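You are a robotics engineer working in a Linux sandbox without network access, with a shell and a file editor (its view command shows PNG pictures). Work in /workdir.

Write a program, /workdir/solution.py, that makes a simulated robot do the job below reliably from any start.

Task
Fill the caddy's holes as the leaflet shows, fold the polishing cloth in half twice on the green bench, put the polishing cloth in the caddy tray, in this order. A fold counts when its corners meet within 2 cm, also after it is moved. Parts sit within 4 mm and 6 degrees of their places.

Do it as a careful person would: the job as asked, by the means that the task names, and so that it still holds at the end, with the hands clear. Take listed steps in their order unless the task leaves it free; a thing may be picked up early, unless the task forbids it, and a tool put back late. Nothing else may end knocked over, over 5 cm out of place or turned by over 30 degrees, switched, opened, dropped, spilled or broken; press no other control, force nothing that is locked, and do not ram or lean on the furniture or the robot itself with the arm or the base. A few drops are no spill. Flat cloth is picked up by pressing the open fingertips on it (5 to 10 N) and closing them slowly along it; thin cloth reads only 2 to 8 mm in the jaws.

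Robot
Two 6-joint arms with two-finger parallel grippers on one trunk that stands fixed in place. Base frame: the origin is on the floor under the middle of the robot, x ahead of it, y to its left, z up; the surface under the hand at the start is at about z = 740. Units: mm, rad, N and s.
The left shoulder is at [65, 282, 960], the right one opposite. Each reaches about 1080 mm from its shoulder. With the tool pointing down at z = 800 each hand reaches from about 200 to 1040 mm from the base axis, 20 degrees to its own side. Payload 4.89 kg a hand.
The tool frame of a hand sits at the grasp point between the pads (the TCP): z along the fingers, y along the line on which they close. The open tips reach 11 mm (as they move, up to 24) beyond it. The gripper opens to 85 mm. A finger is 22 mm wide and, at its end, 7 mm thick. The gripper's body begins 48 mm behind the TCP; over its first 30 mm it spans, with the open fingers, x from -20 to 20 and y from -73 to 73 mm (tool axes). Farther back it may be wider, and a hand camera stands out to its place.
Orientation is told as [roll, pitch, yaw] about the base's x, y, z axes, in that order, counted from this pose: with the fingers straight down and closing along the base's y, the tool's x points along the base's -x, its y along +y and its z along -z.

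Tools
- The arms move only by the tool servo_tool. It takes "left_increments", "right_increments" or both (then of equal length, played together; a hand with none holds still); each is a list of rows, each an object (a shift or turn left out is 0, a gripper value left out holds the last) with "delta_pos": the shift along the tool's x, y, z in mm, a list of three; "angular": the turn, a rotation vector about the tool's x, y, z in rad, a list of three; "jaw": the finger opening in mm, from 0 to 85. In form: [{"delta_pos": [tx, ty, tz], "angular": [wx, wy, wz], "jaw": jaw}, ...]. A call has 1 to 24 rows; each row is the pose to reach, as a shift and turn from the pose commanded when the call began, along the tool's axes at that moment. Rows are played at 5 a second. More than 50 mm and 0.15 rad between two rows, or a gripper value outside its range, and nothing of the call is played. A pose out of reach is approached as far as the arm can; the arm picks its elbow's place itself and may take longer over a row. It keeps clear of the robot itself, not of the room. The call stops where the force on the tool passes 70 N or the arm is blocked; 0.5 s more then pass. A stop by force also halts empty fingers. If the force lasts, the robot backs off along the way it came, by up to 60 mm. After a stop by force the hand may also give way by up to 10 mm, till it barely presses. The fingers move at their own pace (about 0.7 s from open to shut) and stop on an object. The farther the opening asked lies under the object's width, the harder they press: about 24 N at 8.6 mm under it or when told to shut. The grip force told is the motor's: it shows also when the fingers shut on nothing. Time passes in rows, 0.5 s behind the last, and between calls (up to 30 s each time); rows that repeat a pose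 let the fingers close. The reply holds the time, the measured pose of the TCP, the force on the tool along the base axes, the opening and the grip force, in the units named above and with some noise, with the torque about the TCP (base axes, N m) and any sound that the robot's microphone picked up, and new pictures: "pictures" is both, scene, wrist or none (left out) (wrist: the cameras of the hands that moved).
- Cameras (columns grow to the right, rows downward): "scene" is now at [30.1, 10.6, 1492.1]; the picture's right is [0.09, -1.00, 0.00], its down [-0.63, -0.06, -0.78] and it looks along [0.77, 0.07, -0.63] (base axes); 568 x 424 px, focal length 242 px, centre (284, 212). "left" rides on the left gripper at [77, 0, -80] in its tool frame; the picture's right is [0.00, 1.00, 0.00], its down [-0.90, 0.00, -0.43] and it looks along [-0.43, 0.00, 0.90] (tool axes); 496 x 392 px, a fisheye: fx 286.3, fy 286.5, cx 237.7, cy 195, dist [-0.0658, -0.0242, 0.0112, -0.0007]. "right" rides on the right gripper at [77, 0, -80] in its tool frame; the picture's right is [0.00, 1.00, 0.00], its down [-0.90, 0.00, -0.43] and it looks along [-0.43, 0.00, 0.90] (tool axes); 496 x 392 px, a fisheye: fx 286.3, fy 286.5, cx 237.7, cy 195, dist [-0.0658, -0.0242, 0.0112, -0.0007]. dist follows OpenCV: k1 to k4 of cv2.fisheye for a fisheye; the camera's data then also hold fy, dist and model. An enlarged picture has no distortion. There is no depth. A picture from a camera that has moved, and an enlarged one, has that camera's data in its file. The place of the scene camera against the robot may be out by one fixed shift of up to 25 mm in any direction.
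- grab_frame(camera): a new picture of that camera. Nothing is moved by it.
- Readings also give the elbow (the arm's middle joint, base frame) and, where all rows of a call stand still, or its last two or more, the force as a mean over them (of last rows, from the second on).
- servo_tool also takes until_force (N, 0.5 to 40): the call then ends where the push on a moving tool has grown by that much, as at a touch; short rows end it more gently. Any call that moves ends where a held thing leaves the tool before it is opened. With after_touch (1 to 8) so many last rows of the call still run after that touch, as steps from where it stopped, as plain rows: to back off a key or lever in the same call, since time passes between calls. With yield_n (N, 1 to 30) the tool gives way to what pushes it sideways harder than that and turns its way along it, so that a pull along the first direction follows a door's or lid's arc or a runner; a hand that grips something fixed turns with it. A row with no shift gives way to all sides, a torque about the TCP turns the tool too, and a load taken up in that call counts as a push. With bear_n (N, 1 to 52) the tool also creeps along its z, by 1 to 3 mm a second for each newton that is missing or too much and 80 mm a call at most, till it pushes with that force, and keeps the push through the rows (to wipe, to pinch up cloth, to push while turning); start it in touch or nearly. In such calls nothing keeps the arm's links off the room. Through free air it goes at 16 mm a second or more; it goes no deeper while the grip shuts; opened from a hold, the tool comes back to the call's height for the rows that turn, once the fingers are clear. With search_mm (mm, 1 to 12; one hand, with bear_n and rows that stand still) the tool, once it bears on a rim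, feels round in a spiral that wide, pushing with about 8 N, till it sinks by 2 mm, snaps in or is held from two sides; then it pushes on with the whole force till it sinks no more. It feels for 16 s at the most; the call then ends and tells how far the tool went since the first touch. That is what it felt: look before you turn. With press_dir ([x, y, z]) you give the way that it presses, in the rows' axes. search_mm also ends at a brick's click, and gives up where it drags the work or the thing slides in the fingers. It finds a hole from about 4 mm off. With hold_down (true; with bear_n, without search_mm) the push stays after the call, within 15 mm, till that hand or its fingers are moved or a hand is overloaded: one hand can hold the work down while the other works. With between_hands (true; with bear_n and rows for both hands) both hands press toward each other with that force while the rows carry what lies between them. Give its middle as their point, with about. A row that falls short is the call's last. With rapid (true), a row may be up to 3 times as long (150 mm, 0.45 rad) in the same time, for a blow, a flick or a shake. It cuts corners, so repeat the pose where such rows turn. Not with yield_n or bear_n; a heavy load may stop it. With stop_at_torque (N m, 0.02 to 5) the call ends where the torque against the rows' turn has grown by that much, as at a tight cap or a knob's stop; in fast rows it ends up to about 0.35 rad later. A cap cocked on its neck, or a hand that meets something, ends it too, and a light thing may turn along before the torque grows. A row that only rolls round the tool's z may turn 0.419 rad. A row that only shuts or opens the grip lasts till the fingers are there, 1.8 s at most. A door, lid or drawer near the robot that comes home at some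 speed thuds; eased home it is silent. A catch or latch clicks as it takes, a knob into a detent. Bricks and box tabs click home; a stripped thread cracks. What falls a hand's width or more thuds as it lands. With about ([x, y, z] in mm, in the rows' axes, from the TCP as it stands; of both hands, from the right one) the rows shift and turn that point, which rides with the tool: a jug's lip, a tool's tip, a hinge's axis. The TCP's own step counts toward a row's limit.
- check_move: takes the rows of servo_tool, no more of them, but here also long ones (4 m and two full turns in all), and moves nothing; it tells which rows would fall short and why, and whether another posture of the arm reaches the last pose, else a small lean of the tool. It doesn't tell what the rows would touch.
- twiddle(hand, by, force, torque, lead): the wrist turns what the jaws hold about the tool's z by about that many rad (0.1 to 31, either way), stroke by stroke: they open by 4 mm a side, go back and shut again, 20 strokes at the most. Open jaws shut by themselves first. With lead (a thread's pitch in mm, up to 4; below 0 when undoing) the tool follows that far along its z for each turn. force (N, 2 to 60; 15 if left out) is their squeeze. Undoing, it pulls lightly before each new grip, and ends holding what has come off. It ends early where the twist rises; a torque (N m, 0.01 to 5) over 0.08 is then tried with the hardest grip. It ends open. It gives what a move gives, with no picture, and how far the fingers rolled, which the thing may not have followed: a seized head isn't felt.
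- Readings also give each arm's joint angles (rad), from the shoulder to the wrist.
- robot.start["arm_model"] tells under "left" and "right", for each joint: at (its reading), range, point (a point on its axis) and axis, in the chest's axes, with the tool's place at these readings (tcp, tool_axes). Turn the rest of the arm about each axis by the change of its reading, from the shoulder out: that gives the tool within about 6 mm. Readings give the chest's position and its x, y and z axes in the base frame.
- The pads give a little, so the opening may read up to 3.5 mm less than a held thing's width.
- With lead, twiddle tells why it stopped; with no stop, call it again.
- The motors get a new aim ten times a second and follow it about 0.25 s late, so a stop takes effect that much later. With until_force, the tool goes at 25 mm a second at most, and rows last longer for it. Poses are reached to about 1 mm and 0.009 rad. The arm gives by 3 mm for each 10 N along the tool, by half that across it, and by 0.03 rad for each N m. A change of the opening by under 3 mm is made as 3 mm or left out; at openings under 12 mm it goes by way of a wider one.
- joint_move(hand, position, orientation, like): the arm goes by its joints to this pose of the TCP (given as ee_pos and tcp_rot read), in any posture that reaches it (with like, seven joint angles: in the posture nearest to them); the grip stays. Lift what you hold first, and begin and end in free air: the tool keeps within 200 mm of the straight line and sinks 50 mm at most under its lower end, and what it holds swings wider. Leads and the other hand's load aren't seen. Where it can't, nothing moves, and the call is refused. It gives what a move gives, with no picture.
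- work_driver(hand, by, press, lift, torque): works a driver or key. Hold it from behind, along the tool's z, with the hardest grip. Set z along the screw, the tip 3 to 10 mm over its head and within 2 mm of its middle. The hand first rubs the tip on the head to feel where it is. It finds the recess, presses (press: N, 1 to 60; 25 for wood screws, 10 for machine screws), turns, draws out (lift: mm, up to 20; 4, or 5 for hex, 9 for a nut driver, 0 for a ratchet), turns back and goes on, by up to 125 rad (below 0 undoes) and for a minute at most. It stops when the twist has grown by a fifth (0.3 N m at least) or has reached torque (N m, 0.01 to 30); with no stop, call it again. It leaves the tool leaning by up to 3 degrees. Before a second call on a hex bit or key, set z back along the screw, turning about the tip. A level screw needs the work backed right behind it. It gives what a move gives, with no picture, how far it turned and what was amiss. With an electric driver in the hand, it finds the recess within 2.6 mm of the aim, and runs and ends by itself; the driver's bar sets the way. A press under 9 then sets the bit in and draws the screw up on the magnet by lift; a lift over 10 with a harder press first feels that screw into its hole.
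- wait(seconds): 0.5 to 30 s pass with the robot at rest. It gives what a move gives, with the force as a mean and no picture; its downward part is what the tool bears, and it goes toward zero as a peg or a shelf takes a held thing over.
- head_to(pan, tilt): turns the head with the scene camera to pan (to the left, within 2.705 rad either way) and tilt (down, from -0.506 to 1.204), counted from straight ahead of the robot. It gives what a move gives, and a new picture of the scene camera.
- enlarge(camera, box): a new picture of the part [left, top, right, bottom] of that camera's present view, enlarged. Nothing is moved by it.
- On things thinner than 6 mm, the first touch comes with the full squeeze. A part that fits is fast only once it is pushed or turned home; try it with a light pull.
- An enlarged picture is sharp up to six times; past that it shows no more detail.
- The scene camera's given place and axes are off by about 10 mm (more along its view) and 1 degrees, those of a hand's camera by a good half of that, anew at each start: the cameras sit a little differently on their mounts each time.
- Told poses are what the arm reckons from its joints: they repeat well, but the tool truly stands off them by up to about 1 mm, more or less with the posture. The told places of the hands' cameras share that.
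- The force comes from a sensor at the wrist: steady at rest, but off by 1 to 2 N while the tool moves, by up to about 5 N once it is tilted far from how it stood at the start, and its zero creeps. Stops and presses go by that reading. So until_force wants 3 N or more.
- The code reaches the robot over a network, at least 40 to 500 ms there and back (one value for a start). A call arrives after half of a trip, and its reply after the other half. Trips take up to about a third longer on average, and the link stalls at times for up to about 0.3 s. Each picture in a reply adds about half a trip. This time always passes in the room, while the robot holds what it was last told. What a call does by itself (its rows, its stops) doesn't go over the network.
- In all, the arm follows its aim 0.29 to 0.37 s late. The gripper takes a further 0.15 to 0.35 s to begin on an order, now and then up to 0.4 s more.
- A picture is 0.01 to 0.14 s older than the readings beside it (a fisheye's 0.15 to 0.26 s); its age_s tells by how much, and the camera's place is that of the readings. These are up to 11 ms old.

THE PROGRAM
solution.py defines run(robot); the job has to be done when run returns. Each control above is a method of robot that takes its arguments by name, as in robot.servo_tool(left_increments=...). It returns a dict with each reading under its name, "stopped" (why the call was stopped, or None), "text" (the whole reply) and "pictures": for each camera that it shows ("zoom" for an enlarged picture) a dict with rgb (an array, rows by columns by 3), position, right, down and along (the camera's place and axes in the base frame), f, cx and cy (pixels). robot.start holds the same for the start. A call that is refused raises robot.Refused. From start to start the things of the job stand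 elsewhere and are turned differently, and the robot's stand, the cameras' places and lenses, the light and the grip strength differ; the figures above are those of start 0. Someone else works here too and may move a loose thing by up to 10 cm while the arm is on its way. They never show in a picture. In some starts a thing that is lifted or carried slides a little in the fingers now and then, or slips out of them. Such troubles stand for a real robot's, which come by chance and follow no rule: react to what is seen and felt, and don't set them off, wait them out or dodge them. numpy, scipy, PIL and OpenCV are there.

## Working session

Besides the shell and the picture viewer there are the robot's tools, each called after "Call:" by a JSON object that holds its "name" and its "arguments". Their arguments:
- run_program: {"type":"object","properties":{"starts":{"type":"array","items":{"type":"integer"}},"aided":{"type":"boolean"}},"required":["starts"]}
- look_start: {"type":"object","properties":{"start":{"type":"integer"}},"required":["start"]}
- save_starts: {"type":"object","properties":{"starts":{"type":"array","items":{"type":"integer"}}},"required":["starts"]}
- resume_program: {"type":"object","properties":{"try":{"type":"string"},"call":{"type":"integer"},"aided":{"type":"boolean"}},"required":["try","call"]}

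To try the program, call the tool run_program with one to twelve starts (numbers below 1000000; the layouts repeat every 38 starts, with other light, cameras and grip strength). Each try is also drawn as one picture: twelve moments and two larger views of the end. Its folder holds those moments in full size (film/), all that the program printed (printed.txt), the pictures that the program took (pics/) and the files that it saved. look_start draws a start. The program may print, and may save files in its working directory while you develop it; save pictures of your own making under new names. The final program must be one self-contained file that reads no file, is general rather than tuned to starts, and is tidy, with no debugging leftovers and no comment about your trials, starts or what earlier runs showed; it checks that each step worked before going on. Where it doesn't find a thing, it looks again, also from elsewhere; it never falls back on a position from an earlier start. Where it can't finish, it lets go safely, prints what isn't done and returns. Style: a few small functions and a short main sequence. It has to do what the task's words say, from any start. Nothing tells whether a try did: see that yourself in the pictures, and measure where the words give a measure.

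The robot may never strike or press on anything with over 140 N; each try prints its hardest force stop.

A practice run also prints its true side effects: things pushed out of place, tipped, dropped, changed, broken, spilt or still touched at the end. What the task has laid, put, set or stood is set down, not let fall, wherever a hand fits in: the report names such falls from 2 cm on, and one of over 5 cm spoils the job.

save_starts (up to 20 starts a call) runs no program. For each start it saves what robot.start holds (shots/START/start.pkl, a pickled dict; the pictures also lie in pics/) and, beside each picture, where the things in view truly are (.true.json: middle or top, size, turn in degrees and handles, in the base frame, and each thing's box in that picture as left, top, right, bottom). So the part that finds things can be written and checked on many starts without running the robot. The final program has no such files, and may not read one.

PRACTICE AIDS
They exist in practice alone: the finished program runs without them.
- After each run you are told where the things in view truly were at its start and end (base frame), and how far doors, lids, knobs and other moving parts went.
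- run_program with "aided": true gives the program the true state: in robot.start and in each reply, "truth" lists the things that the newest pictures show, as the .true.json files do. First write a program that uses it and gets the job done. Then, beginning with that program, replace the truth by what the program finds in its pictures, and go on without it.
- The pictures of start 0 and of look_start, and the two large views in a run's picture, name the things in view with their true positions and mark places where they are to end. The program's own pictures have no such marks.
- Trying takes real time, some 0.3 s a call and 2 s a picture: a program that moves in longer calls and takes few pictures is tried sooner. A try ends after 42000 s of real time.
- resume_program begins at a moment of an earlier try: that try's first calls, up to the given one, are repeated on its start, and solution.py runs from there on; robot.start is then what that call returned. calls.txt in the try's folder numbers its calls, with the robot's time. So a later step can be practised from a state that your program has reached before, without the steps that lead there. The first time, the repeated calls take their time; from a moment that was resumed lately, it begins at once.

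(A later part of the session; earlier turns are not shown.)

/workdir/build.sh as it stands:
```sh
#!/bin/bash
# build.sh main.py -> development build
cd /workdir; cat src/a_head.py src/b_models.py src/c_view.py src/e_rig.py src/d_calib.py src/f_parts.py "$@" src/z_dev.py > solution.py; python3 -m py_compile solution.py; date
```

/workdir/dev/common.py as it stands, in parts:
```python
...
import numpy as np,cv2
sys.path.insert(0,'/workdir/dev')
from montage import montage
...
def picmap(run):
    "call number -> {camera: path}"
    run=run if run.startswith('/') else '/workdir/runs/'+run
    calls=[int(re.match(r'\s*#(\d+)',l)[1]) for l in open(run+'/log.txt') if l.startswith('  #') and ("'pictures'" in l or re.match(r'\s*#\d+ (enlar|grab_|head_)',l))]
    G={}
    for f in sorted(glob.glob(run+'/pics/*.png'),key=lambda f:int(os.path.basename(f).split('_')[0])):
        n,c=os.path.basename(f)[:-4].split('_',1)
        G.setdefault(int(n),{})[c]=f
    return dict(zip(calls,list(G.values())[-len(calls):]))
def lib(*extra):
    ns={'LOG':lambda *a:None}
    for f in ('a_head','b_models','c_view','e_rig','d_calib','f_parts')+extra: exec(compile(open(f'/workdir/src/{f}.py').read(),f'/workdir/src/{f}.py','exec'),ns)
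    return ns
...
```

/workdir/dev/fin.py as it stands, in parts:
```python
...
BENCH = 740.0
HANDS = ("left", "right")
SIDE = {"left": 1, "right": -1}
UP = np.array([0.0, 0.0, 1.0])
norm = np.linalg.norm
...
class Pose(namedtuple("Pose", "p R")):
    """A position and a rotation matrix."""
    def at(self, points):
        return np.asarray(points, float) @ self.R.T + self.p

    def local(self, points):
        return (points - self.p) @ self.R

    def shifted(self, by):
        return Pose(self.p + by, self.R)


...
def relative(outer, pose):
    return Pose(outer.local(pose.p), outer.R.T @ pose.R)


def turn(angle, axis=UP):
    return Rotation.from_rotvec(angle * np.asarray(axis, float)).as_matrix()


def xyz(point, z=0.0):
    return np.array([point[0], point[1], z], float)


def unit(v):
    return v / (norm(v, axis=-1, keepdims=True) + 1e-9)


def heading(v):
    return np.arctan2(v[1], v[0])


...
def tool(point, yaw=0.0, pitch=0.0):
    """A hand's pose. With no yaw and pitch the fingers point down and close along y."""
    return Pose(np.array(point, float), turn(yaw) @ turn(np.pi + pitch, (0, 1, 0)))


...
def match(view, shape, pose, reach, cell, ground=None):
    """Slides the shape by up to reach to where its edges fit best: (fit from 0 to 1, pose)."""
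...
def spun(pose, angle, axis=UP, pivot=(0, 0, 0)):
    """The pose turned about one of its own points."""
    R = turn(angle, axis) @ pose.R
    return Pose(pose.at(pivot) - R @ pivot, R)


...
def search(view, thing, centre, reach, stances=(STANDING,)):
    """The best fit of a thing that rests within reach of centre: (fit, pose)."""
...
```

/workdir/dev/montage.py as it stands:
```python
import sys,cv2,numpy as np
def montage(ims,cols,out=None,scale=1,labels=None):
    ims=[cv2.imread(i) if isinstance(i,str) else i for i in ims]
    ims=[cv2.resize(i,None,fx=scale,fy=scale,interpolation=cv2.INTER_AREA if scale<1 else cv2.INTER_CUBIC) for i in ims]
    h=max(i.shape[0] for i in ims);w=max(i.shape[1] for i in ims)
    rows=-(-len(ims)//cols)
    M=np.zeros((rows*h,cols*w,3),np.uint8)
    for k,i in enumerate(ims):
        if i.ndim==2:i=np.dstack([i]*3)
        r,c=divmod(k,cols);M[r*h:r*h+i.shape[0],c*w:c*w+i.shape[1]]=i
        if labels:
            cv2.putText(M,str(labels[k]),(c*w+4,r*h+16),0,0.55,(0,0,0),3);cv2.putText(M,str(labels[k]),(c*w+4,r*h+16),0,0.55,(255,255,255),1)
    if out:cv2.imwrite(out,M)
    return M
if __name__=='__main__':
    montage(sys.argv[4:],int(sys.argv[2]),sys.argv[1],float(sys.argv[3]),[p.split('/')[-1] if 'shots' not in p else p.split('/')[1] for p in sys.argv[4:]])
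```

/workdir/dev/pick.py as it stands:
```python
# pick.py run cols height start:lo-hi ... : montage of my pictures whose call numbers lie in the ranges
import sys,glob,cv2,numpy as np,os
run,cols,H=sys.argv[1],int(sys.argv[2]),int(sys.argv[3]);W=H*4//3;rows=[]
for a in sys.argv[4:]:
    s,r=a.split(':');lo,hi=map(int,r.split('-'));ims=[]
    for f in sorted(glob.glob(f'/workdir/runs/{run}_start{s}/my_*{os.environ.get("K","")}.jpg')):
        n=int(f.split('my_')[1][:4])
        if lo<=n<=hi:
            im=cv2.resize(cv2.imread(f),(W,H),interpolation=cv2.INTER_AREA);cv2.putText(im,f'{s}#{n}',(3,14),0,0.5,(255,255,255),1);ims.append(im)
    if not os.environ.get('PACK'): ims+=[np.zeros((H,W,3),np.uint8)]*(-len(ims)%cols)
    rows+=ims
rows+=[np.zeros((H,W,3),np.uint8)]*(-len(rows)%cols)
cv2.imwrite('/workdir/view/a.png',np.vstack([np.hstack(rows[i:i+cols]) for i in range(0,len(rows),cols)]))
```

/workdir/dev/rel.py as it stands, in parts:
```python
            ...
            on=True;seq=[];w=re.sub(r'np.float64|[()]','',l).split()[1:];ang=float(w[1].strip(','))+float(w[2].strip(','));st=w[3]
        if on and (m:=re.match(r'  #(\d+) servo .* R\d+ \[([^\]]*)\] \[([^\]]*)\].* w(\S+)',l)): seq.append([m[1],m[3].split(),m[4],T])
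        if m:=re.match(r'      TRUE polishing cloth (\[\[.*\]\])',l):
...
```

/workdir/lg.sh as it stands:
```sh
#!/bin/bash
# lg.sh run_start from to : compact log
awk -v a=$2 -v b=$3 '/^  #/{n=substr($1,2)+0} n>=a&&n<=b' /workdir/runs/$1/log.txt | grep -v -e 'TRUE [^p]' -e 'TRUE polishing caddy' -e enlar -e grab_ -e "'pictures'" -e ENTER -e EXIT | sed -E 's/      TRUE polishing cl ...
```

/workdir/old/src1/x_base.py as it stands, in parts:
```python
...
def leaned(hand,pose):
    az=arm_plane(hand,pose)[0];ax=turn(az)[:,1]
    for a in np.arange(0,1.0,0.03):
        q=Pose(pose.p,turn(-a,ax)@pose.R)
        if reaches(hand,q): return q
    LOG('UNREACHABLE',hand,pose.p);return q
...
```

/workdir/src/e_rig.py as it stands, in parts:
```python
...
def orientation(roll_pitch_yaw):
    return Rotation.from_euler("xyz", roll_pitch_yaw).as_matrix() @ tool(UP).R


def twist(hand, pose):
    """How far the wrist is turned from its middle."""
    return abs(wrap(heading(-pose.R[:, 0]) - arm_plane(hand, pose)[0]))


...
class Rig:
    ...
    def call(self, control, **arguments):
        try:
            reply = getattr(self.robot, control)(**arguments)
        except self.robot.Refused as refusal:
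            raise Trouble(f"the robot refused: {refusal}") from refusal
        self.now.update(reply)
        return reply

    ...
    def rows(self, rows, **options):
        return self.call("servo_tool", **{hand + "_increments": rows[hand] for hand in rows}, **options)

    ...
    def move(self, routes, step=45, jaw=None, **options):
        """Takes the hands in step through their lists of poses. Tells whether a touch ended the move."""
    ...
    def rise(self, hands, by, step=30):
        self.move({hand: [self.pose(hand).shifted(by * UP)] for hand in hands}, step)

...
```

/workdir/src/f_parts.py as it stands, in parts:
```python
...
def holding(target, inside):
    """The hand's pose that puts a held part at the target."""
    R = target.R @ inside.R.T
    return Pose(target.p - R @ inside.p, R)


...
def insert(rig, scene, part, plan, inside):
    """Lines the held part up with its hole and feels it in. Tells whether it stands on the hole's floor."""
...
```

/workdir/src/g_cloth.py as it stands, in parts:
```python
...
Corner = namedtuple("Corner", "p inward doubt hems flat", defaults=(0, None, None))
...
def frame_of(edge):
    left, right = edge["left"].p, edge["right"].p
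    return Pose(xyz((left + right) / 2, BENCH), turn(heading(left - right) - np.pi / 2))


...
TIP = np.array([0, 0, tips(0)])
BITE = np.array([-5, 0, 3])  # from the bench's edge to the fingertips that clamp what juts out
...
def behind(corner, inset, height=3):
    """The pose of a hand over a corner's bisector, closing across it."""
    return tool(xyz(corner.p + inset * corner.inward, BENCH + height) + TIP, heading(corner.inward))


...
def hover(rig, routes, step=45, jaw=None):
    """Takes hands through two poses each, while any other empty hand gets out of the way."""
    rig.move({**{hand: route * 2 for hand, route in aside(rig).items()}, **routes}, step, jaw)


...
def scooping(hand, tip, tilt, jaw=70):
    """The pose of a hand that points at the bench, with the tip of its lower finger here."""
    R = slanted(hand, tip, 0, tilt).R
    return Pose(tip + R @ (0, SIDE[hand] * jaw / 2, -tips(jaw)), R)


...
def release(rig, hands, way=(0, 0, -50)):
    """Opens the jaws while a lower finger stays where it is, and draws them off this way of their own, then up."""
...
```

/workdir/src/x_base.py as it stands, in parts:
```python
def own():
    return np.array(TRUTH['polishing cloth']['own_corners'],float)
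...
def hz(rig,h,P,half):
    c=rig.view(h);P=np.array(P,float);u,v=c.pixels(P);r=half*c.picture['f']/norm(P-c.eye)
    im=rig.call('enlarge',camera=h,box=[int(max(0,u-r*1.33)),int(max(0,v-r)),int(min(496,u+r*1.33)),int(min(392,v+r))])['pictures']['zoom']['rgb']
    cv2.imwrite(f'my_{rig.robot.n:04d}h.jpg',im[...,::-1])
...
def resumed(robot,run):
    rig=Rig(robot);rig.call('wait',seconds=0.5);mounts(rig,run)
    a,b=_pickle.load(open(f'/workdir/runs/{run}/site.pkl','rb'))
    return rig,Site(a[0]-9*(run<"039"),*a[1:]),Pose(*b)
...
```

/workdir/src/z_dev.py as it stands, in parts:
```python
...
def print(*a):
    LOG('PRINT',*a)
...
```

```bash
cd /workdir; cat dev/curl.py; python3 dev/curl.py 091 100 105 | head -70; ./lg.sh 105_start145 176 203
```

```text
# curl.py RUN...: heights of the corners on the open cloth (R, far R, far L, L), after fold 1, fold 2 and at the end; pinch history
import sys,glob,re,ast,numpy as np
for run in sys.argv[1:]:
  for f in sorted(glob.glob(f'/workdir/runs/{run}_start*/log.txt'),key=lambda f:int(f.split('start')[1].split('/')[0])):
    T=None;S={};hist=['']*4;style='t';O=[None,None]
    for l in open(f):
        if m:=re.match(r'      TRUE polishing cloth (\[\[.*\]\])',l): T=np.array(ast.literal_eval(m[1]),float)
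        if l.startswith('ENTER pinch_up'): style=l.split()[3][0]
        if "'bear_n': 7" in l:
            P=np.array(re.search(r' [LR]\d+ \[([^\]]*)\]',l)[1].split(),float);d=np.linalg.norm(T[:,:2]-P[:2],axis=1)
            if d.min()<(60 if style=='h' else 24): hist[d.argmin()]+=style
        if l.startswith('ENTER fold'): O=T
        if l.startswith('EXIT clamp'): P=T
        if m:=re.match(r'FOLDED (\S+) (.*)',l):
            c=np.array(ast.literal_eval(m[2]),float)
            if float(m[1])>200:
                held=list(np.argsort(P[:,0])[:2]);free=[i for i in range(4) if i not in held]
                held.sort(key=lambda i:c[i,1]);free.sort(key=lambda i:c[i,1]);order=[held[0],free[0],free[1],held[1]];S['f1']=c[order];S['open']=O[order]-740
            else: S['f2']=c[order]
        if l.startswith('EXIT stow') and 'f1' in S and 'f2' in S: S['end']=T[order]-746
    if 'end' not in S: continue
    e=S['end'];g=max(np.linalg.norm(p-q) for p in e for q in e)
    print(f.split('/')[3].replace('_start',':').ljust(7),*['%3d%3d%3d%3d  |'%tuple(S[k][:,2]) for k in ('open','f1','f2','end')],round(g),[hist[i] for i in order])
091:20    1  3  2 15  |   2  1  3 17  |   8  2  2  1  |   6  2  5  1  | 32 ['tttt', 'ttt', 'tt', 'ttt']
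091:21    1  4  1  1  |   5  5  1  1  |   5  6  2  1  |   6  6  1  1  | 9 ['', 't', 't', 't']
091:31    2 23 35  1  |  11  6  1  2  |   2  4  1  1  |  13 12  9  3  | 12 ['', 't', 'tt', 't']
091:44    1  8  6  7  |   7  6  5 14  |   7  7  1  1  |   8  7  1  1  | 9 ['', 't', 't', '']
091:51    2  3  1  1  |   2  1  3  2  |   5  2  1  3  |   8  3  2  2  | 14 ['', 't', 't', '']
091:54    1  3  3  1  |   1  1  1  5  |   3  1  3  1  |   3  1  3  1  | 13 ['ttt', 'h', 'h', 't']
091:66    1  7 27  5  |   8  3  1  2  |   9  7  5  1  |  10 10  7  1  | 11 ['', 't', 't', 't']
100:76    1  2  2  1  |   3  1  1  1  |  11 10  7  8  |   8  9  7  9  | 10 ['t', 'h', 'h', 't']
100:78    9  1 21  1  |  15 11  1 13  |  11  9  3  3  |  12 13  8  9  | 14 ['', 'tt', 'ttt', 'tttttt']
100:79    1  3  5  1  |   5  4  1  2  |   6  5  5  4  |  10  9  6  5  | 10 ['', '', 't', '']
100:80   14  1  1 19  |  16  5  1 10  |  17  7  3  1  |  17 13  7  1  | 21 ['tt', '', '', 'tt']
100:81    1 10 16  1  |   6  4  1  3  |   6  5  5  1  |   6  7  6  1  | 13 ['t', 't', 'ttt', '']
100:83    8  5 16  1  |  13  4  1 10  |  13  7  5  3  |  13  9  7  2  | 20 ['', 'ttt', 'ttt', 't']
100:84    1  1  5  1  |   3  1  2  3  |   3  2  1  1  |   4  2  1  1  | 8 ['tttt', 'h', 'ttttth', 't']
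100:85    1  2 11  6  |   1  1  1  3  |   5  2  2  1  |   7  5  2  1  | 9 ['t', 'h', 'h', 'tt']
100:87    1  7 27  1  |   5  4  1  6  |   8  8  5  3  |  11 12  7  1  | 17 ['t', 't', 't', 't']
100:88   16 14 21 10  |  14  1  1  2  |  17 10  9  3  |  17 12  8  2  | 23 ['h', 'ttt', 'tt', 'tht']
105:137   5 16 17  1  |  10  1  4  5  |  11  5  1  1  |  14  6  1  1  | 16 ['ttttttttth', 't', 'ttttttttttttttt', 'tth']
105:138   1 12 11  1  |  11  1  1  3  |  12  6  5  1  |  12  4  4  1  | 15 ['h', 'th', 'th', 'h']
105:139   4 14  1  1  |  11  5  1  7  |  11  8  4  1  |  12 11  5  1  | 17 ['', 'ttt', 't', 't']
105:140   6  3  4 15  |  10  1  9 11  |  13  5  1  1  |  14  6  2  1  | 22 ['hhhh', 'tthtthh', 'ttthh', 'hhhh']
105:141   1  2 23  1  |   5  5 14  2  |  11  8  1  2  |   9  9  1  2  | 23 ['', 't', 'ttt', 't']
105:142   5  2  6  1  |   4  1  1  5  |   7  4  3  1  |  10  6  6  1  | 13 ['t', 'h', 'th', 'ttt']
105:143   1  5  2  1  |   4  2  1  7  |   7  6  4  4  |   5  4  3  3  | 15 ['t', 'h', 'h', 'ttt']
105:144   1 11 24  1  |  10  4  1  8  |  10  9 10  1  |  10 11 12  1  | 14 ['', 't', 't', 't']
105:145   1 12 23  1  |  11  2  1 14  |  13 12  7  2  |  12 14  7  1  | 18 ['', 'tt', 't', 't']
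105:146   1 14 13  1  |   6  4  1  9  |   8  8  6  1  |   9  8  6  1  | 13 ['tt', 'th', 'th', '']
105:147   1 17  3  4  |   6  1  1  8  |   4  4  3  1  |   7  6  5  1  | 8 ['', 't', 't', '']
105:148   1  2  2  3  |   2  2  6  7  |   4  2  1  1  |   4  3  1  1  | 9 ['', 't', 't', '']
  #176 L8 [749 199 759] a-1 F[-1.0 -0.1 4.5] w60 R8 [744 13 759] a-1 F[-0.7 0.2 4.8] w60 {'bear_n': 5}
   T 696,256,741 | 969,226,763 | 971,-54,752 | 687,-38,741
  #177 L12 [670 212 759] a0 F[1.5 -0.3 5.2] w60 R12 [669 26 759] a1 F[1.6 -0.2 5.7] w61 {'bear_n': 5}
   T 615,267,740 | 892,249,763 | 900,-38,752 | 614,-27,740
  #178 L4 [668 212 866] a0 w60 R4 [669 25 866] a1 w60 
   T 615,267,739 | 892,249,763 | 900,-37,752 | 614,-27,739
CLOSE [620.  266] (616,265) d0 off[  2. 277.]
CLOSE [620.  -27] (615,-25) d25 off[  2. 285.]
JUT 627 628 628
  #180 check t=None/709  every row is in reach
TILT 1.3
  #181 L17 [627 298 901] [ 29  -6 -93] w70 R17 [627 -58 901] [-29  -6  93] w70 
  #182 L7 [597 197 750] [ 74  -2 -97] w70 
  #183 L24 [616 229 781] [ 74  -2 -97] w70 
   T 615,267,741 | 892,249,763 | 900,-37,752 | 614,-27,739
  #184 L7 [616 257 781] [ 74  -2 -97] w70 
   T 616,267,746 | 892,249,763 | 900,-37,752 | 614,-27,739
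  #185 R8 [593 41 749] [-80  -1  97] w70 
   T 616,267,747 | 892,249,763 | 900,-37,752 | 614,-27,739
  #186 R24 [612 11 780] [-80  -1  97] w70 
   T 616,267,747 | 892,249,763 | 900,-37,752 | 614,-27,741
  #187 R8 [612 -18 780] [-80  -1  97] w70 
   T 616,267,747 | 892,249,763 | 900,-37,752 | 615,-27,746
  #188 L21 [599 258 749] [ 75  -2 -97] w1.6 R21 [599 -19 746] [-80  -1  97] w1.6 
   T 614,266,746 | 892,249,763 | 900,-37,752 | 613,-25,745
  #189 L3 [599 258 749] [ 75  -2 -97] w1.6 R3 [599 -19 746] [-80  -1  97] w1.6 
  #190 L19 [651 231 1090] [  0  -7 -90] w1.6 R19 [653 -43 1090] [ 0 -7 90] w1.6 
   T 652,239,1076 | 676,223,794 | 649,-64,787 | 654,-49,1078
  #191 L24 [766 282 979] [   0   -7 -120] w1.6 R24 [628 44 978] [ 0 -7 60] w1.6 
   T 770,289,965 | 622,332,730 | 599,46,673 | 626,40,966
  #192 L13 [905 202 919] [   0   -7 -120] w1.6 R13 [767 -35 919] [ 0 -7 60] w1.6 
   T 909,209,905 | 792,267,744 | 649,14,743 | 765,-41,907
CLOSE [806 271] (788,264) d3 off[  5. 133.]
CLOSE [657  14] (651,15) d0 off[  2. 127.]
FREE [-12 132   2. ] [  -5.6 -151    2. ]
NEAT 284 2.77 0.49
  #194 L10 [816 243 817] [  34   -6 -123] w1.6 R10 [686 1.3 816] [-34  -6  65] w1.6 
   T 828,246,805 | 792,267,744 | 648,14,743 | 690,-8,806
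CLOSE [790 269] (791,264) d2 off[ 3. 41.]
CLOSE [648   9.1] (650,15) d0 off[ 2. 46.]
FREE [  2.7 143   2. ] [  -1.2 -143.     2. ]
NEAT 286 2.21 0.0
  #196 L8 [780 263 771] [  52   -4 -125] w1.6 R8 [645 24 771] [-52  -4  66] w1.6 
   T 794,264,763 | 792,268,741 | 645,15,743 | 651,14,764
  #197 L2 [780 263 771] [  52   -4 -125] w11 R2 [645 24 771] [-52  -5  66] w11 
   T 790,266,760 | 792,268,741 | 645,15,744 | 653,15,762
  #198 L4 [784 260 778] [  52   -4 -125] w30 R4 [649 21 778] [-52  -5  66] w30 
   T 791,266,759 | 792,268,741 | 644,16,743 | 652,13,758
  #199 L9 [803 296 878] [  52   -4 -125] w30 R9 [628 -12 879] [-52  -5  66] w30 
   T 789,268,754 | 792,268,741 | 644,16,742 | 649,13,751
FOLDED 297 -3,146,14 | -1,147,1 | -6,-145,2 | 0,-145,11
  #200 L21 [758 108 1172] a-14 w30 R21 [540 -519 1122] a0 w30 
SHEET 0.5 (791,269) d9 (918,203) d8 (765,-59) d10 (647,13) d32
OBLONG 0.52 1.03 0.5 0.94 153 306
  #202 L13 [783 104 784] a30 w60 R13 [540 -519 1119] a0 w60 
  #203 L9 [783 105 760] a30 F[-0.8 0.4 2.0] w60 {'until_force': 4}
```

```bash
cd /workdir; cat > dev/resid.py <<'EOF'
# resid.py RUN...: each held corner in fold 1: height when open, place in the tool's frame and height at the lay, height after
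import sys;sys.path.insert(0,'/workdir/dev')
from common import *
import glob,re,ast
NS=lib('g_cloth');globals().update(NS)
R=[]
for run in sys.argv[1:]:
  for f in sorted(glob.glob(f'/workdir/runs/{run}_start*/log.txt'),key=lambda f:int(f.split('start')[1].split('/')[0])):
    T=None;calls=[];t=0
    for l in open(f):
        if m:=re.match(r'      TRUE polishing cloth (\[\[.*\]\])',l):
            T=np.array(ast.literal_eval(m[1]),float)
            if calls: calls[-1][1]=T
        if l.startswith('ENTER fold'): O=T;calls=[]
        if l.startswith('  #') and 'servo' in l and "'pictures'" not in l: calls.append([l,T])
        if l.startswith('FOLDED 297'):
            l0,T0=calls[-4];out=''
            for h in 'LR':
                m=re.search(h+r'\d+ \[([^\]]*)\] \[([^\]]*)\]',l0);P=Pose(np.array(m[1].replace(',',' ').split(),float),orientation(np.radians(np.array(m[2].split(),float))))
                held=np.argsort(O[:,0])[:2];k=held[norm(T0[held]-P.p,axis=1).argmin()];q=P.local(T0[k])
                out+='  open%3d  side%4.0f off%3.0f bite%3.0f  z%3d ->%3d |'%(O[k,2]-740,q[0],q[1]*(1 if h=='L' else -1),24-q[2],T0[k,2]-740,T[k,2]-740)
                R.append((O[k,2]-740,q[0],q[1]*(1 if h=='L' else -1),24-q[2],T0[k,2]-740,T[k,2]-740))
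            print(f.split('/')[3].replace('_start',':').ljust(8),out)
R=np.array(R);R=R[R[:,0]<3];print(np.corrcoef(R.T)[-1].round(2).tolist(),R.mean(0))
EOF
python3 dev/resid.py 091 100 105
```

```text
091:20     open 15  side  12 off  0 bite 13  z 23 -> 17 |  open  1  side   4 off -1 bite -7  z 13 ->  2 |
091:21     open  1  side   8 off  0 bite 12  z 24 ->  1 |  open  1  side  10 off  0 bite 14  z 24 ->  5 |
091:31     open  1  side   7 off -0 bite 15  z 26 ->  2 |  open  2  side   9 off  1 bite 13  z 26 -> 11 |
091:44     open  7  side   7 off  0 bite 13  z 25 -> 14 |  open  1  side   7 off  0 bite 16  z 26 ->  7 |
091:51     open  1  side  11 off  0 bite 13  z 37 ->  2 |  open  2  side   8 off  1 bite 10  z 34 ->  2 |
091:54     open  1  side   9 off -0 bite 12  z 24 ->  5 |  open  1  side  12 off -0 bite 13  z 24 ->  1 |
091:66     open  5  side   7 off  1 bite 14  z 26 ->  2 |  open  1  side   7 off -0 bite 13  z 24 ->  8 |
091:71     open  6  side   9 off -0 bite 12  z 24 -> 16 |  open  8  side   7 off -0 bite 13  z 24 -> 10 |
100:76     open  1  side  19 off -1 bite  9  z 20 ->  1 |  open  1  side   8 off  0 bite 11  z 23 ->  3 |
100:78     open  1  side  10 off -0 bite 12  z 24 -> 13 |  open  9  side   9 off  0 bite  9  z 22 -> 15 |
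100:79     open  1  side  11 off  0 bite 12  z 24 ->  2 |  open  1  side  10 off  0 bite 12  z 24 ->  5 |
100:80     open 19  side  -2 off  1 bite 11  z 25 -> 10 |  open 14  side  11 off  0 bite 13  z 25 -> 16 |
100:81     open  1  side   6 off -0 bite 13  z 24 ->  3 |  open  1  side   9 off -0 bite 14  z 26 ->  6 |
100:83     open  1  side   4 off -0 bite 11  z 24 -> 10 |  open  8  side   2 off  1 bite  4  z 20 -> 13 |
100:84     open  1  side   9 off  0 bite 13  z 24 ->  3 |  open  1  side  10 off -0 bite 15  z 25 ->  3 |
100:85     open  6  side   6 off  1 bite 14  z 25 ->  3 |  open  1  side  10 off -0 bite 14  z 25 ->  1 |
100:87     open  1  side  10 off  0 bite 14  z 25 ->  6 |  open  1  side   9 off -1 bite 12  z 23 ->  5 |
100:88     open 10  side  13 off  0 bite 13  z 24 ->  2 |  open 16  side   5 off  1 bite 17  z 28 -> 14 |
105:137    open  1  side  11 off -0 bite 11  z 22 ->  5 |  open  5  side   8 off -0 bite 11  z 23 -> 10 |
105:138    open  1  side   6 off -0 bite 15  z 26 ->  3 |  open  1  side   8 off  1 bite 11  z 24 -> 11 |
105:139    open  1  side   8 off -0 bite 14  z 25 ->  1 |  open  1  side  11 off  0 bite 12  z 24 ->  5 |
105:139    open  1  side   8 off  0 bite 15  z 26 ->  7 |  open  4  side  11 off -0 bite 12  z 23 -> 11 |
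105:140    open 15  side   8 off -1 bite 11  z 23 -> 11 |  open  6  side  11 off  0 bite 14  z 25 -> 10 |
105:141    open  1  side  -2 off -0 bite -3  z 14 ->  2 |  open  1  side  10 off -0 bite 12  z 24 ->  5 |
105:142    open  1  side  11 off  0 bite 10  z 23 ->  5 |  open  5  side  10 off -0 bite 11  z 23 ->  4 |
105:143    open  1  side   9 off -0 bite 11  z 23 ->  7 |  open  1  side   9 off  1 bite 12  z 24 ->  4 |
105:144    open  1  side  10 off -0 bite 12  z 24 ->  2 |  open  1  side  11 off -0 bite  8  z 21 ->  2 |
105:144    open  1  side   9 off -0 bite 12  z 24 ->  8 |  open  1  side   8 off  1 bite 12  z 24 -> 10 |
105:145    open  1  side   9 off  0 bite 11  z 23 -> 14 |  open  1  side   8 off  0 bite 12  z 24 -> 11 |
105:146    open  1  side   8 off -0 bite 13  z 24 -> 10 |  open  1  side  10 off  0 bite 14  z 25 ->  6 |
105:146    open  1  side  10 off -1 bite 13  z 23 ->  9 |  open  1  side  11 off  0 bite 12  z 23 ->  6 |
105:147    open  4  side  10 off -0 bite 12  z 23 ->  8 |  open  1  side  10 off -0 bite 13  z 24 ->  6 |
105:148    open  3  side   8 off -0 bite 10  z 22 ->  7 |  open  1  side  11 off -1 bite 13  z 23 ->  2 |
[0.07, -0.11, 0.24, 0.16, 0.02, 1.0] [ 1.04  8.92 -0.03 11.7  24.04  5.28]
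```

```bash
cd /workdir; grep -n "#19[3-6] " runs/105_start145/log.txt | cut -c1-200; sed -n 192,199p runs/105_start145/calls.txt | cut -c1-200; cat > src/x12.py <<'EOF'
def run(robot):
    rig,site,caddy=resumed(robot,'105_start145')
    WAY,TILT=eval(open('/workdir/variant.txt').read())
    edge={'left':Corner(np.array([791,264,742.]),0),'right':Corner(np.array([650,15,742.]),0)}
    frame=frame_of(edge);half=(294+286)/4
    grips={h:relative(scooping(h,np.array([14,-11*s,0.])+BITE,TILT,0),Pose(np.array([0,0,2.]),np.eye(3))) for h,s in SIDE.items()}
    rig.move({hand: [leaned(hand, holding(Pose(frame.at((x, side * half, z)), frame.R), grips[hand]))
                     for x, z in WAY] for hand, side in SIDE.items()}, 10)
    a=frame.local(own())
    release(rig, HANDS, (40, 0, -7))
    b=frame.local(own())
    rig.call('wait',seconds=3)
    for q in (a,b,frame.local(own())): _b.print(q.round().astype(int).tolist())
EOF
echo "((13,33),(1,16)),0.9" > variant.txt; ./build.sh src/g_cloth.py src/x_base.py src/x12.py
```

```text
344:  #193 servo t=491.2/825 L1 [905.4 202.0 919.1] [   0   -7 -120] F[-0.9 0.1 0.1] w1.6 g28 R1 [767.6 -35.9 919.4] [ 0 -7 60] F[0.4 -0.3 0.3] w1.6 g28 {'pictures': 'wrist'}
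350:  #194 servo t=494.3/843 L10 [816.8 243.0 817.1] [  34   -6 -123] F[-0.1 -1.1 -0.2] w1.6 g28 R10 [686.6 1.3 816.0] [-34  -6  65] F[-0.6 -1.1 0.7] w1.6 g28 
352:  #195 servo t=495.3/848 L1 [816.8 242.8 817.2] [  34   -6 -123] F[-0.1 -1.2 -0.5] w1.6 g28 R1 [686.6 1.3 816.1] [-34  -6  65] F[-0.5 -1.2 0.9] w1.6 g28 {'pictures': 'wrist'}
357:  #196 servo t=498.1/867 L8 [780.5 263.3 771.8] [  52   -4 -125] F[-0.1 -1.5 0.5] w1.6 g28 R8 [645.1 24.3 771.6] [-52  -4  66] F[-1.3 -1.8 0.8] w1.6 g27 
192 490.2 s servo_tool
193 491.2 s servo_tool
194 494.3 s servo_tool
195 495.3 s servo_tool
196 498.1 s servo_tool
197 499.7 s servo_tool
198 501.3 s servo_tool
199 503.9 s servo_tool
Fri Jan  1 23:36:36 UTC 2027
```

Call:
{"name": "resume_program", "arguments": {"try": "105_start145", "call": 195, "aided": true}}

```text
start 145: the program ran to its end; ended at 509 s after 6 calls; force stops 0; side effects: none; picture: runs/107_start145/film.png
truly, at the start (base frame, mm): polishing caddy middle [864.0, -282.0, 754.0], turned -170.0 degrees; shellac bottle middle [765.0, 25.0, 798.0], turned -101.0 degrees; oil dropper middle [922.0, 148.0, 791.0], turned 137.0 degrees; beeswax jar middle [856.0, 296.0, 767.0], turned 123.0 degrees; cork block middle [960.0, -31.0, 762.0], turned 13.0 degrees; polishing cloth middle [731.0, 244.0, 757.0], its own corners [[710.0, 345.0, 741.0], [780.0, 268.0, 742.0], [702.0, 135.0, 741.0], [694.0, 159.0, 766.0]], 21% lying open; green bench top [978.0, -20.0, 740.0], turned -90.0 degrees; caddy tray top [857.0, -243.0, 746.0], turned -170.0 degrees
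truly, at the end (base frame, mm): polishing caddy middle [864.0, -282.0, 754.0], turned -170.0 degrees; shellac bottle middle [962.0, -375.0, 804.0], turned -136.0 degrees; oil dropper middle [913.0, -383.0, 797.0], turned 102.0 degrees; beeswax jar middle [859.0, -394.0, 773.0], turned 69.0 degrees; cork block middle [801.0, -402.0, 768.0], turned 10.0 degrees; polishing cloth middle [780.0, 107.0, 743.0], its own corners [[789.0, 268.0, 755.0], [792.0, 268.0, 741.0], [645.0, 16.0, 743.0], [649.0, 14.0, 751.0]], 51% lying open; green bench top [978.0, -20.0, 740.0], turned -90.0 degrees; caddy tray top [857.0, -243.0, 746.0], turned -170.0 degrees
[[3, 145, 23], [-1, 147, 1], [-4, -146, 3], [0, -143, 25]]
[[-4, 146, 15], [-1, 147, 1], [-5, -145, 3], [0, -144, 11]]
[[-4, 146, 15], [-1, 147, 1], [-5, -145, 3], [0, -144, 11]]
real 35
```

```bash
cd /workdir; echo "((20,42),(7,28)),0.9" > variant.txt; tail -3 solution.py; grep -c variant.txt solution.py
```

```text
_tray_route=tray_route
def tray_route(site,caddy,grip):
    r=_tray_route(site,caddy,grip);LOG('TRAY',0,round(float(np.degrees(heading((r[1].p-r[2].p)@caddy.R)))),0);return r
1
```

Call:
{"name": "resume_program", "arguments": {"try": "105_start145", "call": 195, "aided": true}}

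```text
start 145: the program ran to its end; ended at 508 s after 6 calls; force stops 0; side effects: none; picture: runs/108_start145/film.png
truly, at the start (base frame, mm): polishing caddy middle [864.0, -282.0, 754.0], turned -170.0 degrees; shellac bottle middle [765.0, 25.0, 798.0], turned -101.0 degrees; oil dropper middle [922.0, 148.0, 791.0], turned 137.0 degrees; beeswax jar middle [856.0, 296.0, 767.0], turned 123.0 degrees; cork block middle [960.0, -31.0, 762.0], turned 13.0 degrees; polishing cloth middle [731.0, 244.0, 757.0], its own corners [[710.0, 345.0, 741.0], [780.0, 268.0, 742.0], [702.0, 135.0, 741.0], [694.0, 159.0, 766.0]], 21% lying open; green bench top [978.0, -20.0, 740.0], turned -90.0 degrees; caddy tray top [857.0, -243.0, 746.0], turned -170.0 degrees
truly, at the end (base frame, mm): polishing caddy middle [864.0, -282.0, 754.0], turned -170.0 degrees; shellac bottle middle [962.0, -375.0, 804.0], turned -136.0 degrees; oil dropper middle [913.0, -383.0, 797.0], turned 102.0 degrees; beeswax jar middle [859.0, -394.0, 773.0], turned 69.0 degrees; cork block middle [801.0, -402.0, 768.0], turned 10.0 degrees; polishing cloth middle [781.0, 107.0, 743.0], its own corners [[787.0, 269.0, 749.0], [792.0, 268.0, 742.0], [647.0, 15.0, 743.0], [652.0, 12.0, 752.0]], 51% lying open; green bench top [978.0, -20.0, 740.0], turned -90.0 degrees; caddy tray top [857.0, -243.0, 746.0], turned -170.0 degrees
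[[9, 145, 35], [0, 147, 4], [-2, -145, 3], [7, -143, 36]]
[[-6, 145, 9], [-1, 147, 2], [-3, -145, 3], [3, -145, 12]]
[[-6, 145, 9], [-1, 147, 2], [-3, -145, 3], [3, -145, 12]]
real 20
```

```bash
cd /workdir; echo "((13,33),(1,16)),1.15" > variant.txt
```

```text
(no output)
```

Call:
{"name": "resume_program", "arguments": {"try": "105_start145", "call": 195, "aided": true}}

```text
start 145: the program ran to its end; ended at 509 s after 6 calls; force stops 0; side effects: none; picture: runs/109_start145/film.png
truly, at the start (base frame, mm): polishing caddy middle [864.0, -282.0, 754.0], turned -170.0 degrees; shellac bottle middle [765.0, 25.0, 798.0], turned -101.0 degrees; oil dropper middle [922.0, 148.0, 791.0], turned 137.0 degrees; beeswax jar middle [856.0, 296.0, 767.0], turned 123.0 degrees; cork block middle [960.0, -31.0, 762.0], turned 13.0 degrees; polishing cloth middle [731.0, 244.0, 757.0], its own corners [[710.0, 345.0, 741.0], [780.0, 268.0, 742.0], [702.0, 135.0, 741.0], [694.0, 159.0, 766.0]], 21% lying open; green bench top [978.0, -20.0, 740.0], turned -90.0 degrees; caddy tray top [857.0, -243.0, 746.0], turned -170.0 degrees
truly, at the end (base frame, mm): polishing caddy middle [864.0, -282.0, 754.0], turned -170.0 degrees; shellac bottle middle [962.0, -375.0, 804.0], turned -136.0 degrees; oil dropper middle [913.0, -383.0, 797.0], turned 102.0 degrees; beeswax jar middle [859.0, -394.0, 773.0], turned 69.0 degrees; cork block middle [801.0, -402.0, 768.0], turned 10.0 degrees; polishing cloth middle [780.0, 107.0, 743.0], its own corners [[789.0, 267.0, 755.0], [793.0, 268.0, 741.0], [643.0, 17.0, 743.0], [649.0, 13.0, 747.0]], 51% lying open; green bench top [978.0, -20.0, 740.0], turned -90.0 degrees; caddy tray top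 [857.0, -243.0, 746.0], turned -170.0 degrees
[[3, 145, 24], [0, 148, 1], [-4, -146, 3], [-1, -144, 22]]
[[-3, 145, 15], [0, 148, 1], [-7, -145, 3], [0, -145, 7]]
[[-3, 145, 15], [0, 148, 1], [-7, -145, 3], [0, -145, 7]]
real 28
```

```bash
cd /workdir; cat >> src/x12.py <<'EOF'
    if LOOK:
        for h,s in SIDE.items():
            c=Corner(frame.at((0,s*half,0)),unit(frame.R@(1,-s,0)))
            for k,(ang,ins,z) in enumerate(((0,-55,35),(s*1.1,-55,35))):
                cc=Corner(c.p,turn(ang)@c.inward)
                hover(rig,{h:[leaned(h,behind(cc,ins,zz)) for zz in (120,z)]},jaw=85)
                hz(rig,h,c.p+10*UP+15*c.inward,45)
LOOK=1
EOF
echo "((13,33),(1,16)),0.9" > variant.txt; ./build.sh src/g_cloth.py src/x_base.py src/x12.py
```

```text
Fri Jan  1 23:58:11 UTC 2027
```

Call:
{"name": "resume_program", "arguments": {"try": "105_start145", "call": 195, "aided": true}}

```text
start 145: the program ran to its end; ended at 528 s after 18 calls; force stops 0; side effects: none; picture: runs/110_start145/film.png
truly, at the start (base frame, mm): polishing caddy middle [864.0, -282.0, 754.0], turned -170.0 degrees; shellac bottle middle [765.0, 25.0, 798.0], turned -101.0 degrees; oil dropper middle [922.0, 148.0, 791.0], turned 137.0 degrees; beeswax jar middle [856.0, 296.0, 767.0], turned 123.0 degrees; cork block middle [960.0, -31.0, 762.0], turned 13.0 degrees; polishing cloth middle [731.0, 244.0, 757.0], its own corners [[710.0, 345.0, 741.0], [780.0, 268.0, 742.0], [702.0, 135.0, 741.0], [694.0, 159.0, 766.0]], 21% lying open; green bench top [978.0, -20.0, 740.0], turned -90.0 degrees; caddy tray top [857.0, -243.0, 746.0], turned -170.0 degrees
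truly, at the end (base frame, mm): polishing caddy middle [864.0, -282.0, 754.0], turned -170.0 degrees; shellac bottle middle [962.0, -375.0, 804.0], turned -136.0 degrees; polishing cloth middle [780.0, 107.0, 743.0], its own corners [[789.0, 267.0, 755.0], [792.0, 268.0, 741.0], [645.0, 16.0, 743.0], [650.0, 14.0, 751.0]], 51% lying open; green bench top [978.0, -20.0, 740.0], turned -90.0 degrees; caddy tray top [857.0, -243.0, 746.0], turned -170.0 degrees
[[3, 145, 23], [-1, 147, 1], [-4, -146, 3], [1, -143, 25]]
[[-3, 145, 15], [-1, 147, 1], [-5, -145, 3], [0, -144, 11]]
[[-3, 145, 15], [-1, 147, 1], [-5, -145, 3], [0, -144, 11]]
real 45
```

```bash
cd /workdir; PACK=1 K=h python3 dev/pick.py 110 2 480 145:0-100
```

```text
(no output)
```

View /workdir/view/a.png

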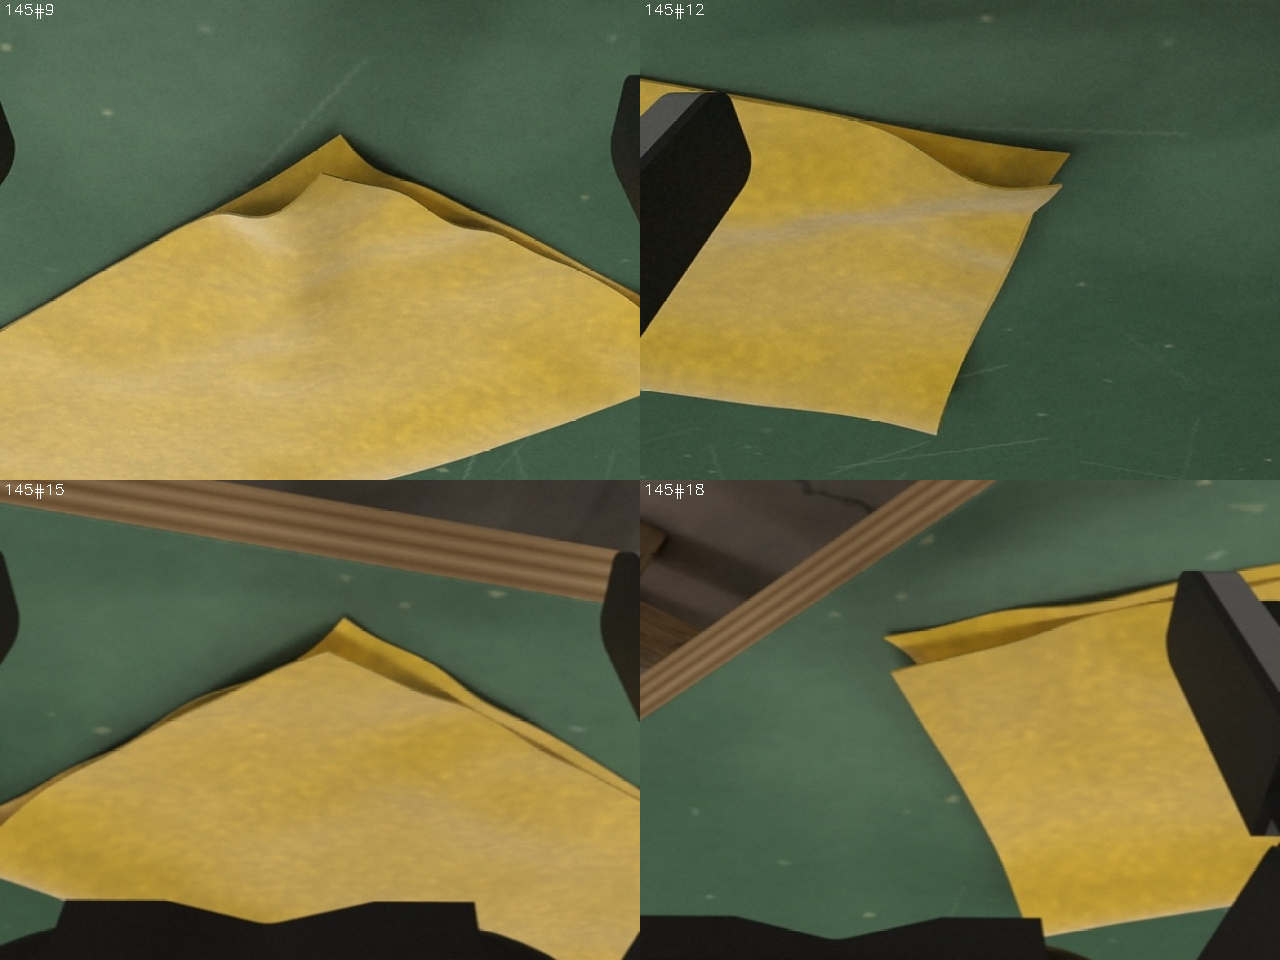

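```bash
cd /workdir; python3 - <<'EOF'
s=open('src/x12.py').read()
s=s[:s.index("    if LOOK:")]+'''    cs={h:Corner(frame.at((0,s*half,0)),unit(frame.R@(1,-s,0))) for h,s in SIDE.items()}
    for ins in (10,25,40):
        at=lambda h,z: leaned(h,tool(xyz(cs[h].p+ins*cs[h].inward,BENCH+z)+TIP,heading(frame.R[:,0])))
        rig.move({h:[at(h,z) for z in (60,25)] for h in HANDS},30,jaw=0)
        rig.move({h:[at(h,0)] for h in HANDS},4,until_force=4)
        rig.rows({h:[{}]*10 for h in HANDS},bear_n=8)
        rig.rise(HANDS,40)
        _b.print(ins,frame.local(own()).round().astype(int).tolist())
'''
open('src/x12.py','w').write(s)
EOF
./build.sh src/g_cloth.py src/x_base.py src/x12.py
```

```text
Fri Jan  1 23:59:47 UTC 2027
```

Call:
{"name": "resume_program", "arguments": {"try": "105_start145", "call": 195, "aided": true}}

```text
start 145: the program ran to its end; ended at 536 s after 18 calls; force stops 0; side effects: none; picture: runs/111_start145/film.png
truly, at the start (base frame, mm): polishing caddy middle [864.0, -282.0, 754.0], turned -170.0 degrees; shellac bottle middle [765.0, 25.0, 798.0], turned -101.0 degrees; oil dropper middle [922.0, 148.0, 791.0], turned 137.0 degrees; beeswax jar middle [856.0, 296.0, 767.0], turned 123.0 degrees; cork block middle [960.0, -31.0, 762.0], turned 13.0 degrees; polishing cloth middle [731.0, 244.0, 757.0], its own corners [[710.0, 345.0, 741.0], [780.0, 268.0, 742.0], [702.0, 135.0, 741.0], [694.0, 159.0, 766.0]], 21% lying open; green bench top [978.0, -20.0, 740.0], turned -90.0 degrees; caddy tray top [857.0, -243.0, 746.0], turned -170.0 degrees
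truly, at the end (base frame, mm): polishing caddy middle [864.0, -282.0, 754.0], turned -170.0 degrees; shellac bottle middle [962.0, -375.0, 804.0], turned -136.0 degrees; oil dropper middle [913.0, -383.0, 797.0], turned 102.0 degrees; beeswax jar middle [859.0, -394.0, 773.0], turned 69.0 degrees; cork block middle [801.0, -402.0, 768.0], turned 10.0 degrees; polishing cloth middle [780.0, 107.0, 742.0], its own corners [[790.0, 270.0, 741.0], [792.0, 269.0, 741.0], [644.0, 17.0, 744.0], [649.0, 13.0, 745.0]], 51% lying open; green bench top [978.0, -20.0, 740.0], turned -90.0 degrees; caddy tray top [857.0, -243.0, 746.0], turned -170.0 degrees
[[3, 145, 23], [-1, 147, 1], [-4, -146, 3], [1, -143, 25]]
[[-3, 145, 15], [-1, 147, 1], [-5, -145, 3], [0, -144, 11]]
[[-3, 145, 15], [-1, 147, 1], [-5, -145, 3], [0, -144, 11]]
10 [[-4, 148, 6], [-2, 148, 1], [-6, -145, 3], [0, -145, 6]]
25 [[-4, 148, 1], [-2, 148, 1], [-6, -145, 3], [0, -145, 6]]
40 [[-4, 148, 1], [-2, 148, 1], [-6, -144, 4], [0, -145, 5]]
real 78
```

```bash
cd /workdir; python3 - <<'EOF'
s=open('src/x12.py').read()
s=s[:s.index("    for ins in (10")]+'''    for ins in (20,20,12):
        P={h:min((spun(behind(c,ins,0),a) for a in (-np.pi/2,np.pi/2)),key=lambda p:twist(h,p)) for h,c in cs.items()}
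        rig.move({h:[leaned(h,P[h].shifted(z*UP)) for z in (70,28)] for h in HANDS},30,jaw=14)
        rig.move({h:[leaned(h,P[h])] for h in HANDS},4,until_force=4)
        rig.rows({h:[{}]*10 for h in HANDS},bear_n=8)
        rig.rise(HANDS,40)
        _b.print(ins,frame.local(own()).round().astype(int).tolist())
'''
open('src/x12.py','w').write(s)
EOF
./build.sh src/g_cloth.py src/x_base.py src/x12.py
```

```text
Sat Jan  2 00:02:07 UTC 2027
```

Call:
{"name": "resume_program", "arguments": {"try": "105_start145", "call": 195, "aided": true}}

```text
start 145: the program ran to its end; ended at 539 s after 19 calls; force stops 0; side effects: none; picture: runs/112_start145/film.png
truly, at the start (base frame, mm): polishing caddy middle [864.0, -282.0, 754.0], turned -170.0 degrees; shellac bottle middle [765.0, 25.0, 798.0], turned -101.0 degrees; oil dropper middle [922.0, 148.0, 791.0], turned 137.0 degrees; beeswax jar middle [856.0, 296.0, 767.0], turned 123.0 degrees; cork block middle [960.0, -31.0, 762.0], turned 13.0 degrees; polishing cloth middle [731.0, 244.0, 757.0], its own corners [[710.0, 345.0, 741.0], [780.0, 268.0, 742.0], [702.0, 135.0, 741.0], [694.0, 159.0, 766.0]], 21% lying open; green bench top [978.0, -20.0, 740.0], turned -90.0 degrees; caddy tray top [857.0, -243.0, 746.0], turned -170.0 degrees
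truly, at the end (base frame, mm): polishing caddy middle [864.0, -282.0, 754.0], turned -170.0 degrees; shellac bottle middle [962.0, -375.0, 804.0], turned -136.0 degrees; oil dropper middle [913.0, -383.0, 797.0], turned 102.0 degrees; beeswax jar middle [859.0, -394.0, 773.0], turned 69.0 degrees; polishing cloth middle [780.0, 107.0, 742.0], its own corners [[789.0, 269.0, 742.0], [791.0, 269.0, 741.0], [644.0, 16.0, 744.0], [649.0, 14.0, 746.0]], 51% lying open; green bench top [978.0, -20.0, 740.0], turned -90.0 degrees; caddy tray top [857.0, -243.0, 746.0], turned -170.0 degrees
[[3, 145, 23], [-1, 147, 1], [-4, -146, 3], [1, -143, 24]]
[[-3, 145, 16], [-1, 147, 1], [-5, -145, 3], [0, -144, 11]]
[[-3, 145, 16], [-1, 147, 1], [-5, -145, 3], [0, -144, 11]]
20 [[-5, 146, 2], [-2, 147, 1], [-6, -145, 2], [0, -144, 7]]
20 [[-4, 146, 2], [-2, 147, 1], [-6, -145, 3], [0, -144, 6]]
12 [[-4, 146, 2], [-2, 147, 1], [-6, -145, 4], [0, -144, 6]]
real 93
```

```bash
cd /workdir; grep -h "caddy fit" runs/10[05]_start*/log.txt runs/091_start*/log.txt | awk '{print $3}' | sort -n | head -24 | tr '\n' ' '; echo; grep -n -e "caddy fit" -e "^plan" -e searched -e "TRUE polishing caddy" runs/105_start138/log.txt | cut -c1-150 | head -70; PACK=1 K='s' python3 dev/pick.py 105 6 240 137:121-362
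```

```text
0.31 0.31 0.32 0.32 0.33 0.34 0.34 0.34 0.34 0.34 0.34 0.34 0.35 0.35 0.35 0.36 0.36 0.36 0.37 0.38 0.38 0.39 0.39 0.4 
1:      TRUE polishing caddy [776.0, -320.0, 754.0] 6.0 0
21:plan shellac bottle True 0.01 right 0.0 [716.6  56.9 740. ] [ 682.5 -219.1  746. ]
37:caddy fit 0.44 [ 772.9 -319.1  740. ] 5.81
46:searched [ 0.3 -0.3  0.1]
52:plan oil dropper True 0.0 right 0.0 [851.7 -60.  740. ] [ 730.7 -214.4  746. ]
68:caddy fit 0.4 [ 772.8 -318.6  740. ] 5.99
77:searched [0.5 0.5 0.3]
82:plan beeswax jar True 10.16 left 5.0 [823.2 191.5 740. ] [ 785.3 -208.7  746. ]
98:caddy fit 0.39 [ 776.3 -318.8  740. ] 5.58
108:searched [-0.  -0.2 21.6]
120:searched [ 0.6  0.2 21.4]
131:searched [ 0.4 -0.2 21.2]
142:searched [ 0.5 -0.2 21. ]
153:searched [ 0.5 -0.1 20.9]
165:searched [ 0.2 -0.4 21.1]
177:searched [ 0.2 -0.1 20.7]
189:searched [ 0.6 -0.4 20.8]
202:plan beeswax jar True 10.16 left 5.0 [814.5 191.  740. ] [ 785.5 -209.1  746. ]
219:caddy fit 0.42 [ 776.  -318.7  740. ] 5.63
229:searched [ 0.2  0.1 21.6]
240:searched [-0.   0.  21.7]
252:searched [ 0.5 -0.1 21.3]
263:searched [ 0.7  0.2 21.2]
274:searched [-0.1 -0.5 20.9]
286:searched [ 0.8 -0.5 20.5]
297:searched [ 0.4 -0.6 19.3]
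308:searched [ 0.5 -0.4 21.1]
322:plan beeswax jar True 10.16 left 5.0 [808.2 189.7 740. ] [ 785.3 -208.9  746. ]
338:caddy fit 0.42 [ 775.5 -318.7  740. ] 5.62
347:searched [ 0.1  0.1 21.6]
359:searched [ 0.4 -0.1 21.6]
371:searched [-0.   0.  21.6]
382:searched [ 0.1 -0.  21.1]
394:searched [ 0.  -0.5 21.1]
405:searched [ 0.5 -0.6 21.1]
416:searched [ 0.2 -0.3 21.5]
428:searched [-0.5 -0.3 21.1]
442:plan beeswax jar True 10.16 left 5.0 [803.8 189.6 740. ] [ 785.1 -208.4  746. ]
459:caddy fit 0.41 [ 775.8 -318.6  740. ] 5.63
468:searched [ 0.1  0.1 21.8]
479:searched [ 0.1 -0.4 21.8]
491:searched [ 0.4 -0.7 21.4]
505:searched [ 0.5 -0.1 21.4]
517:      TRUE polishing caddy [776.0, -319.0, 754.0] 6.0 0
519:searched [-0.2 -0.6  0.8]
525:plan cork block False 0.88 left 0.0 [891.2 455.5 740. ] [700. -60. 740.]
547:plan cork block True 8.32 right 0.0 [697.8 -59.9 740. ] [ 843.6 -202.4  746. ]
564:caddy fit 0.31 [ 772.8 -318.9  740. ] 5.57
575:searched [0.6 0.2 3.6]
```

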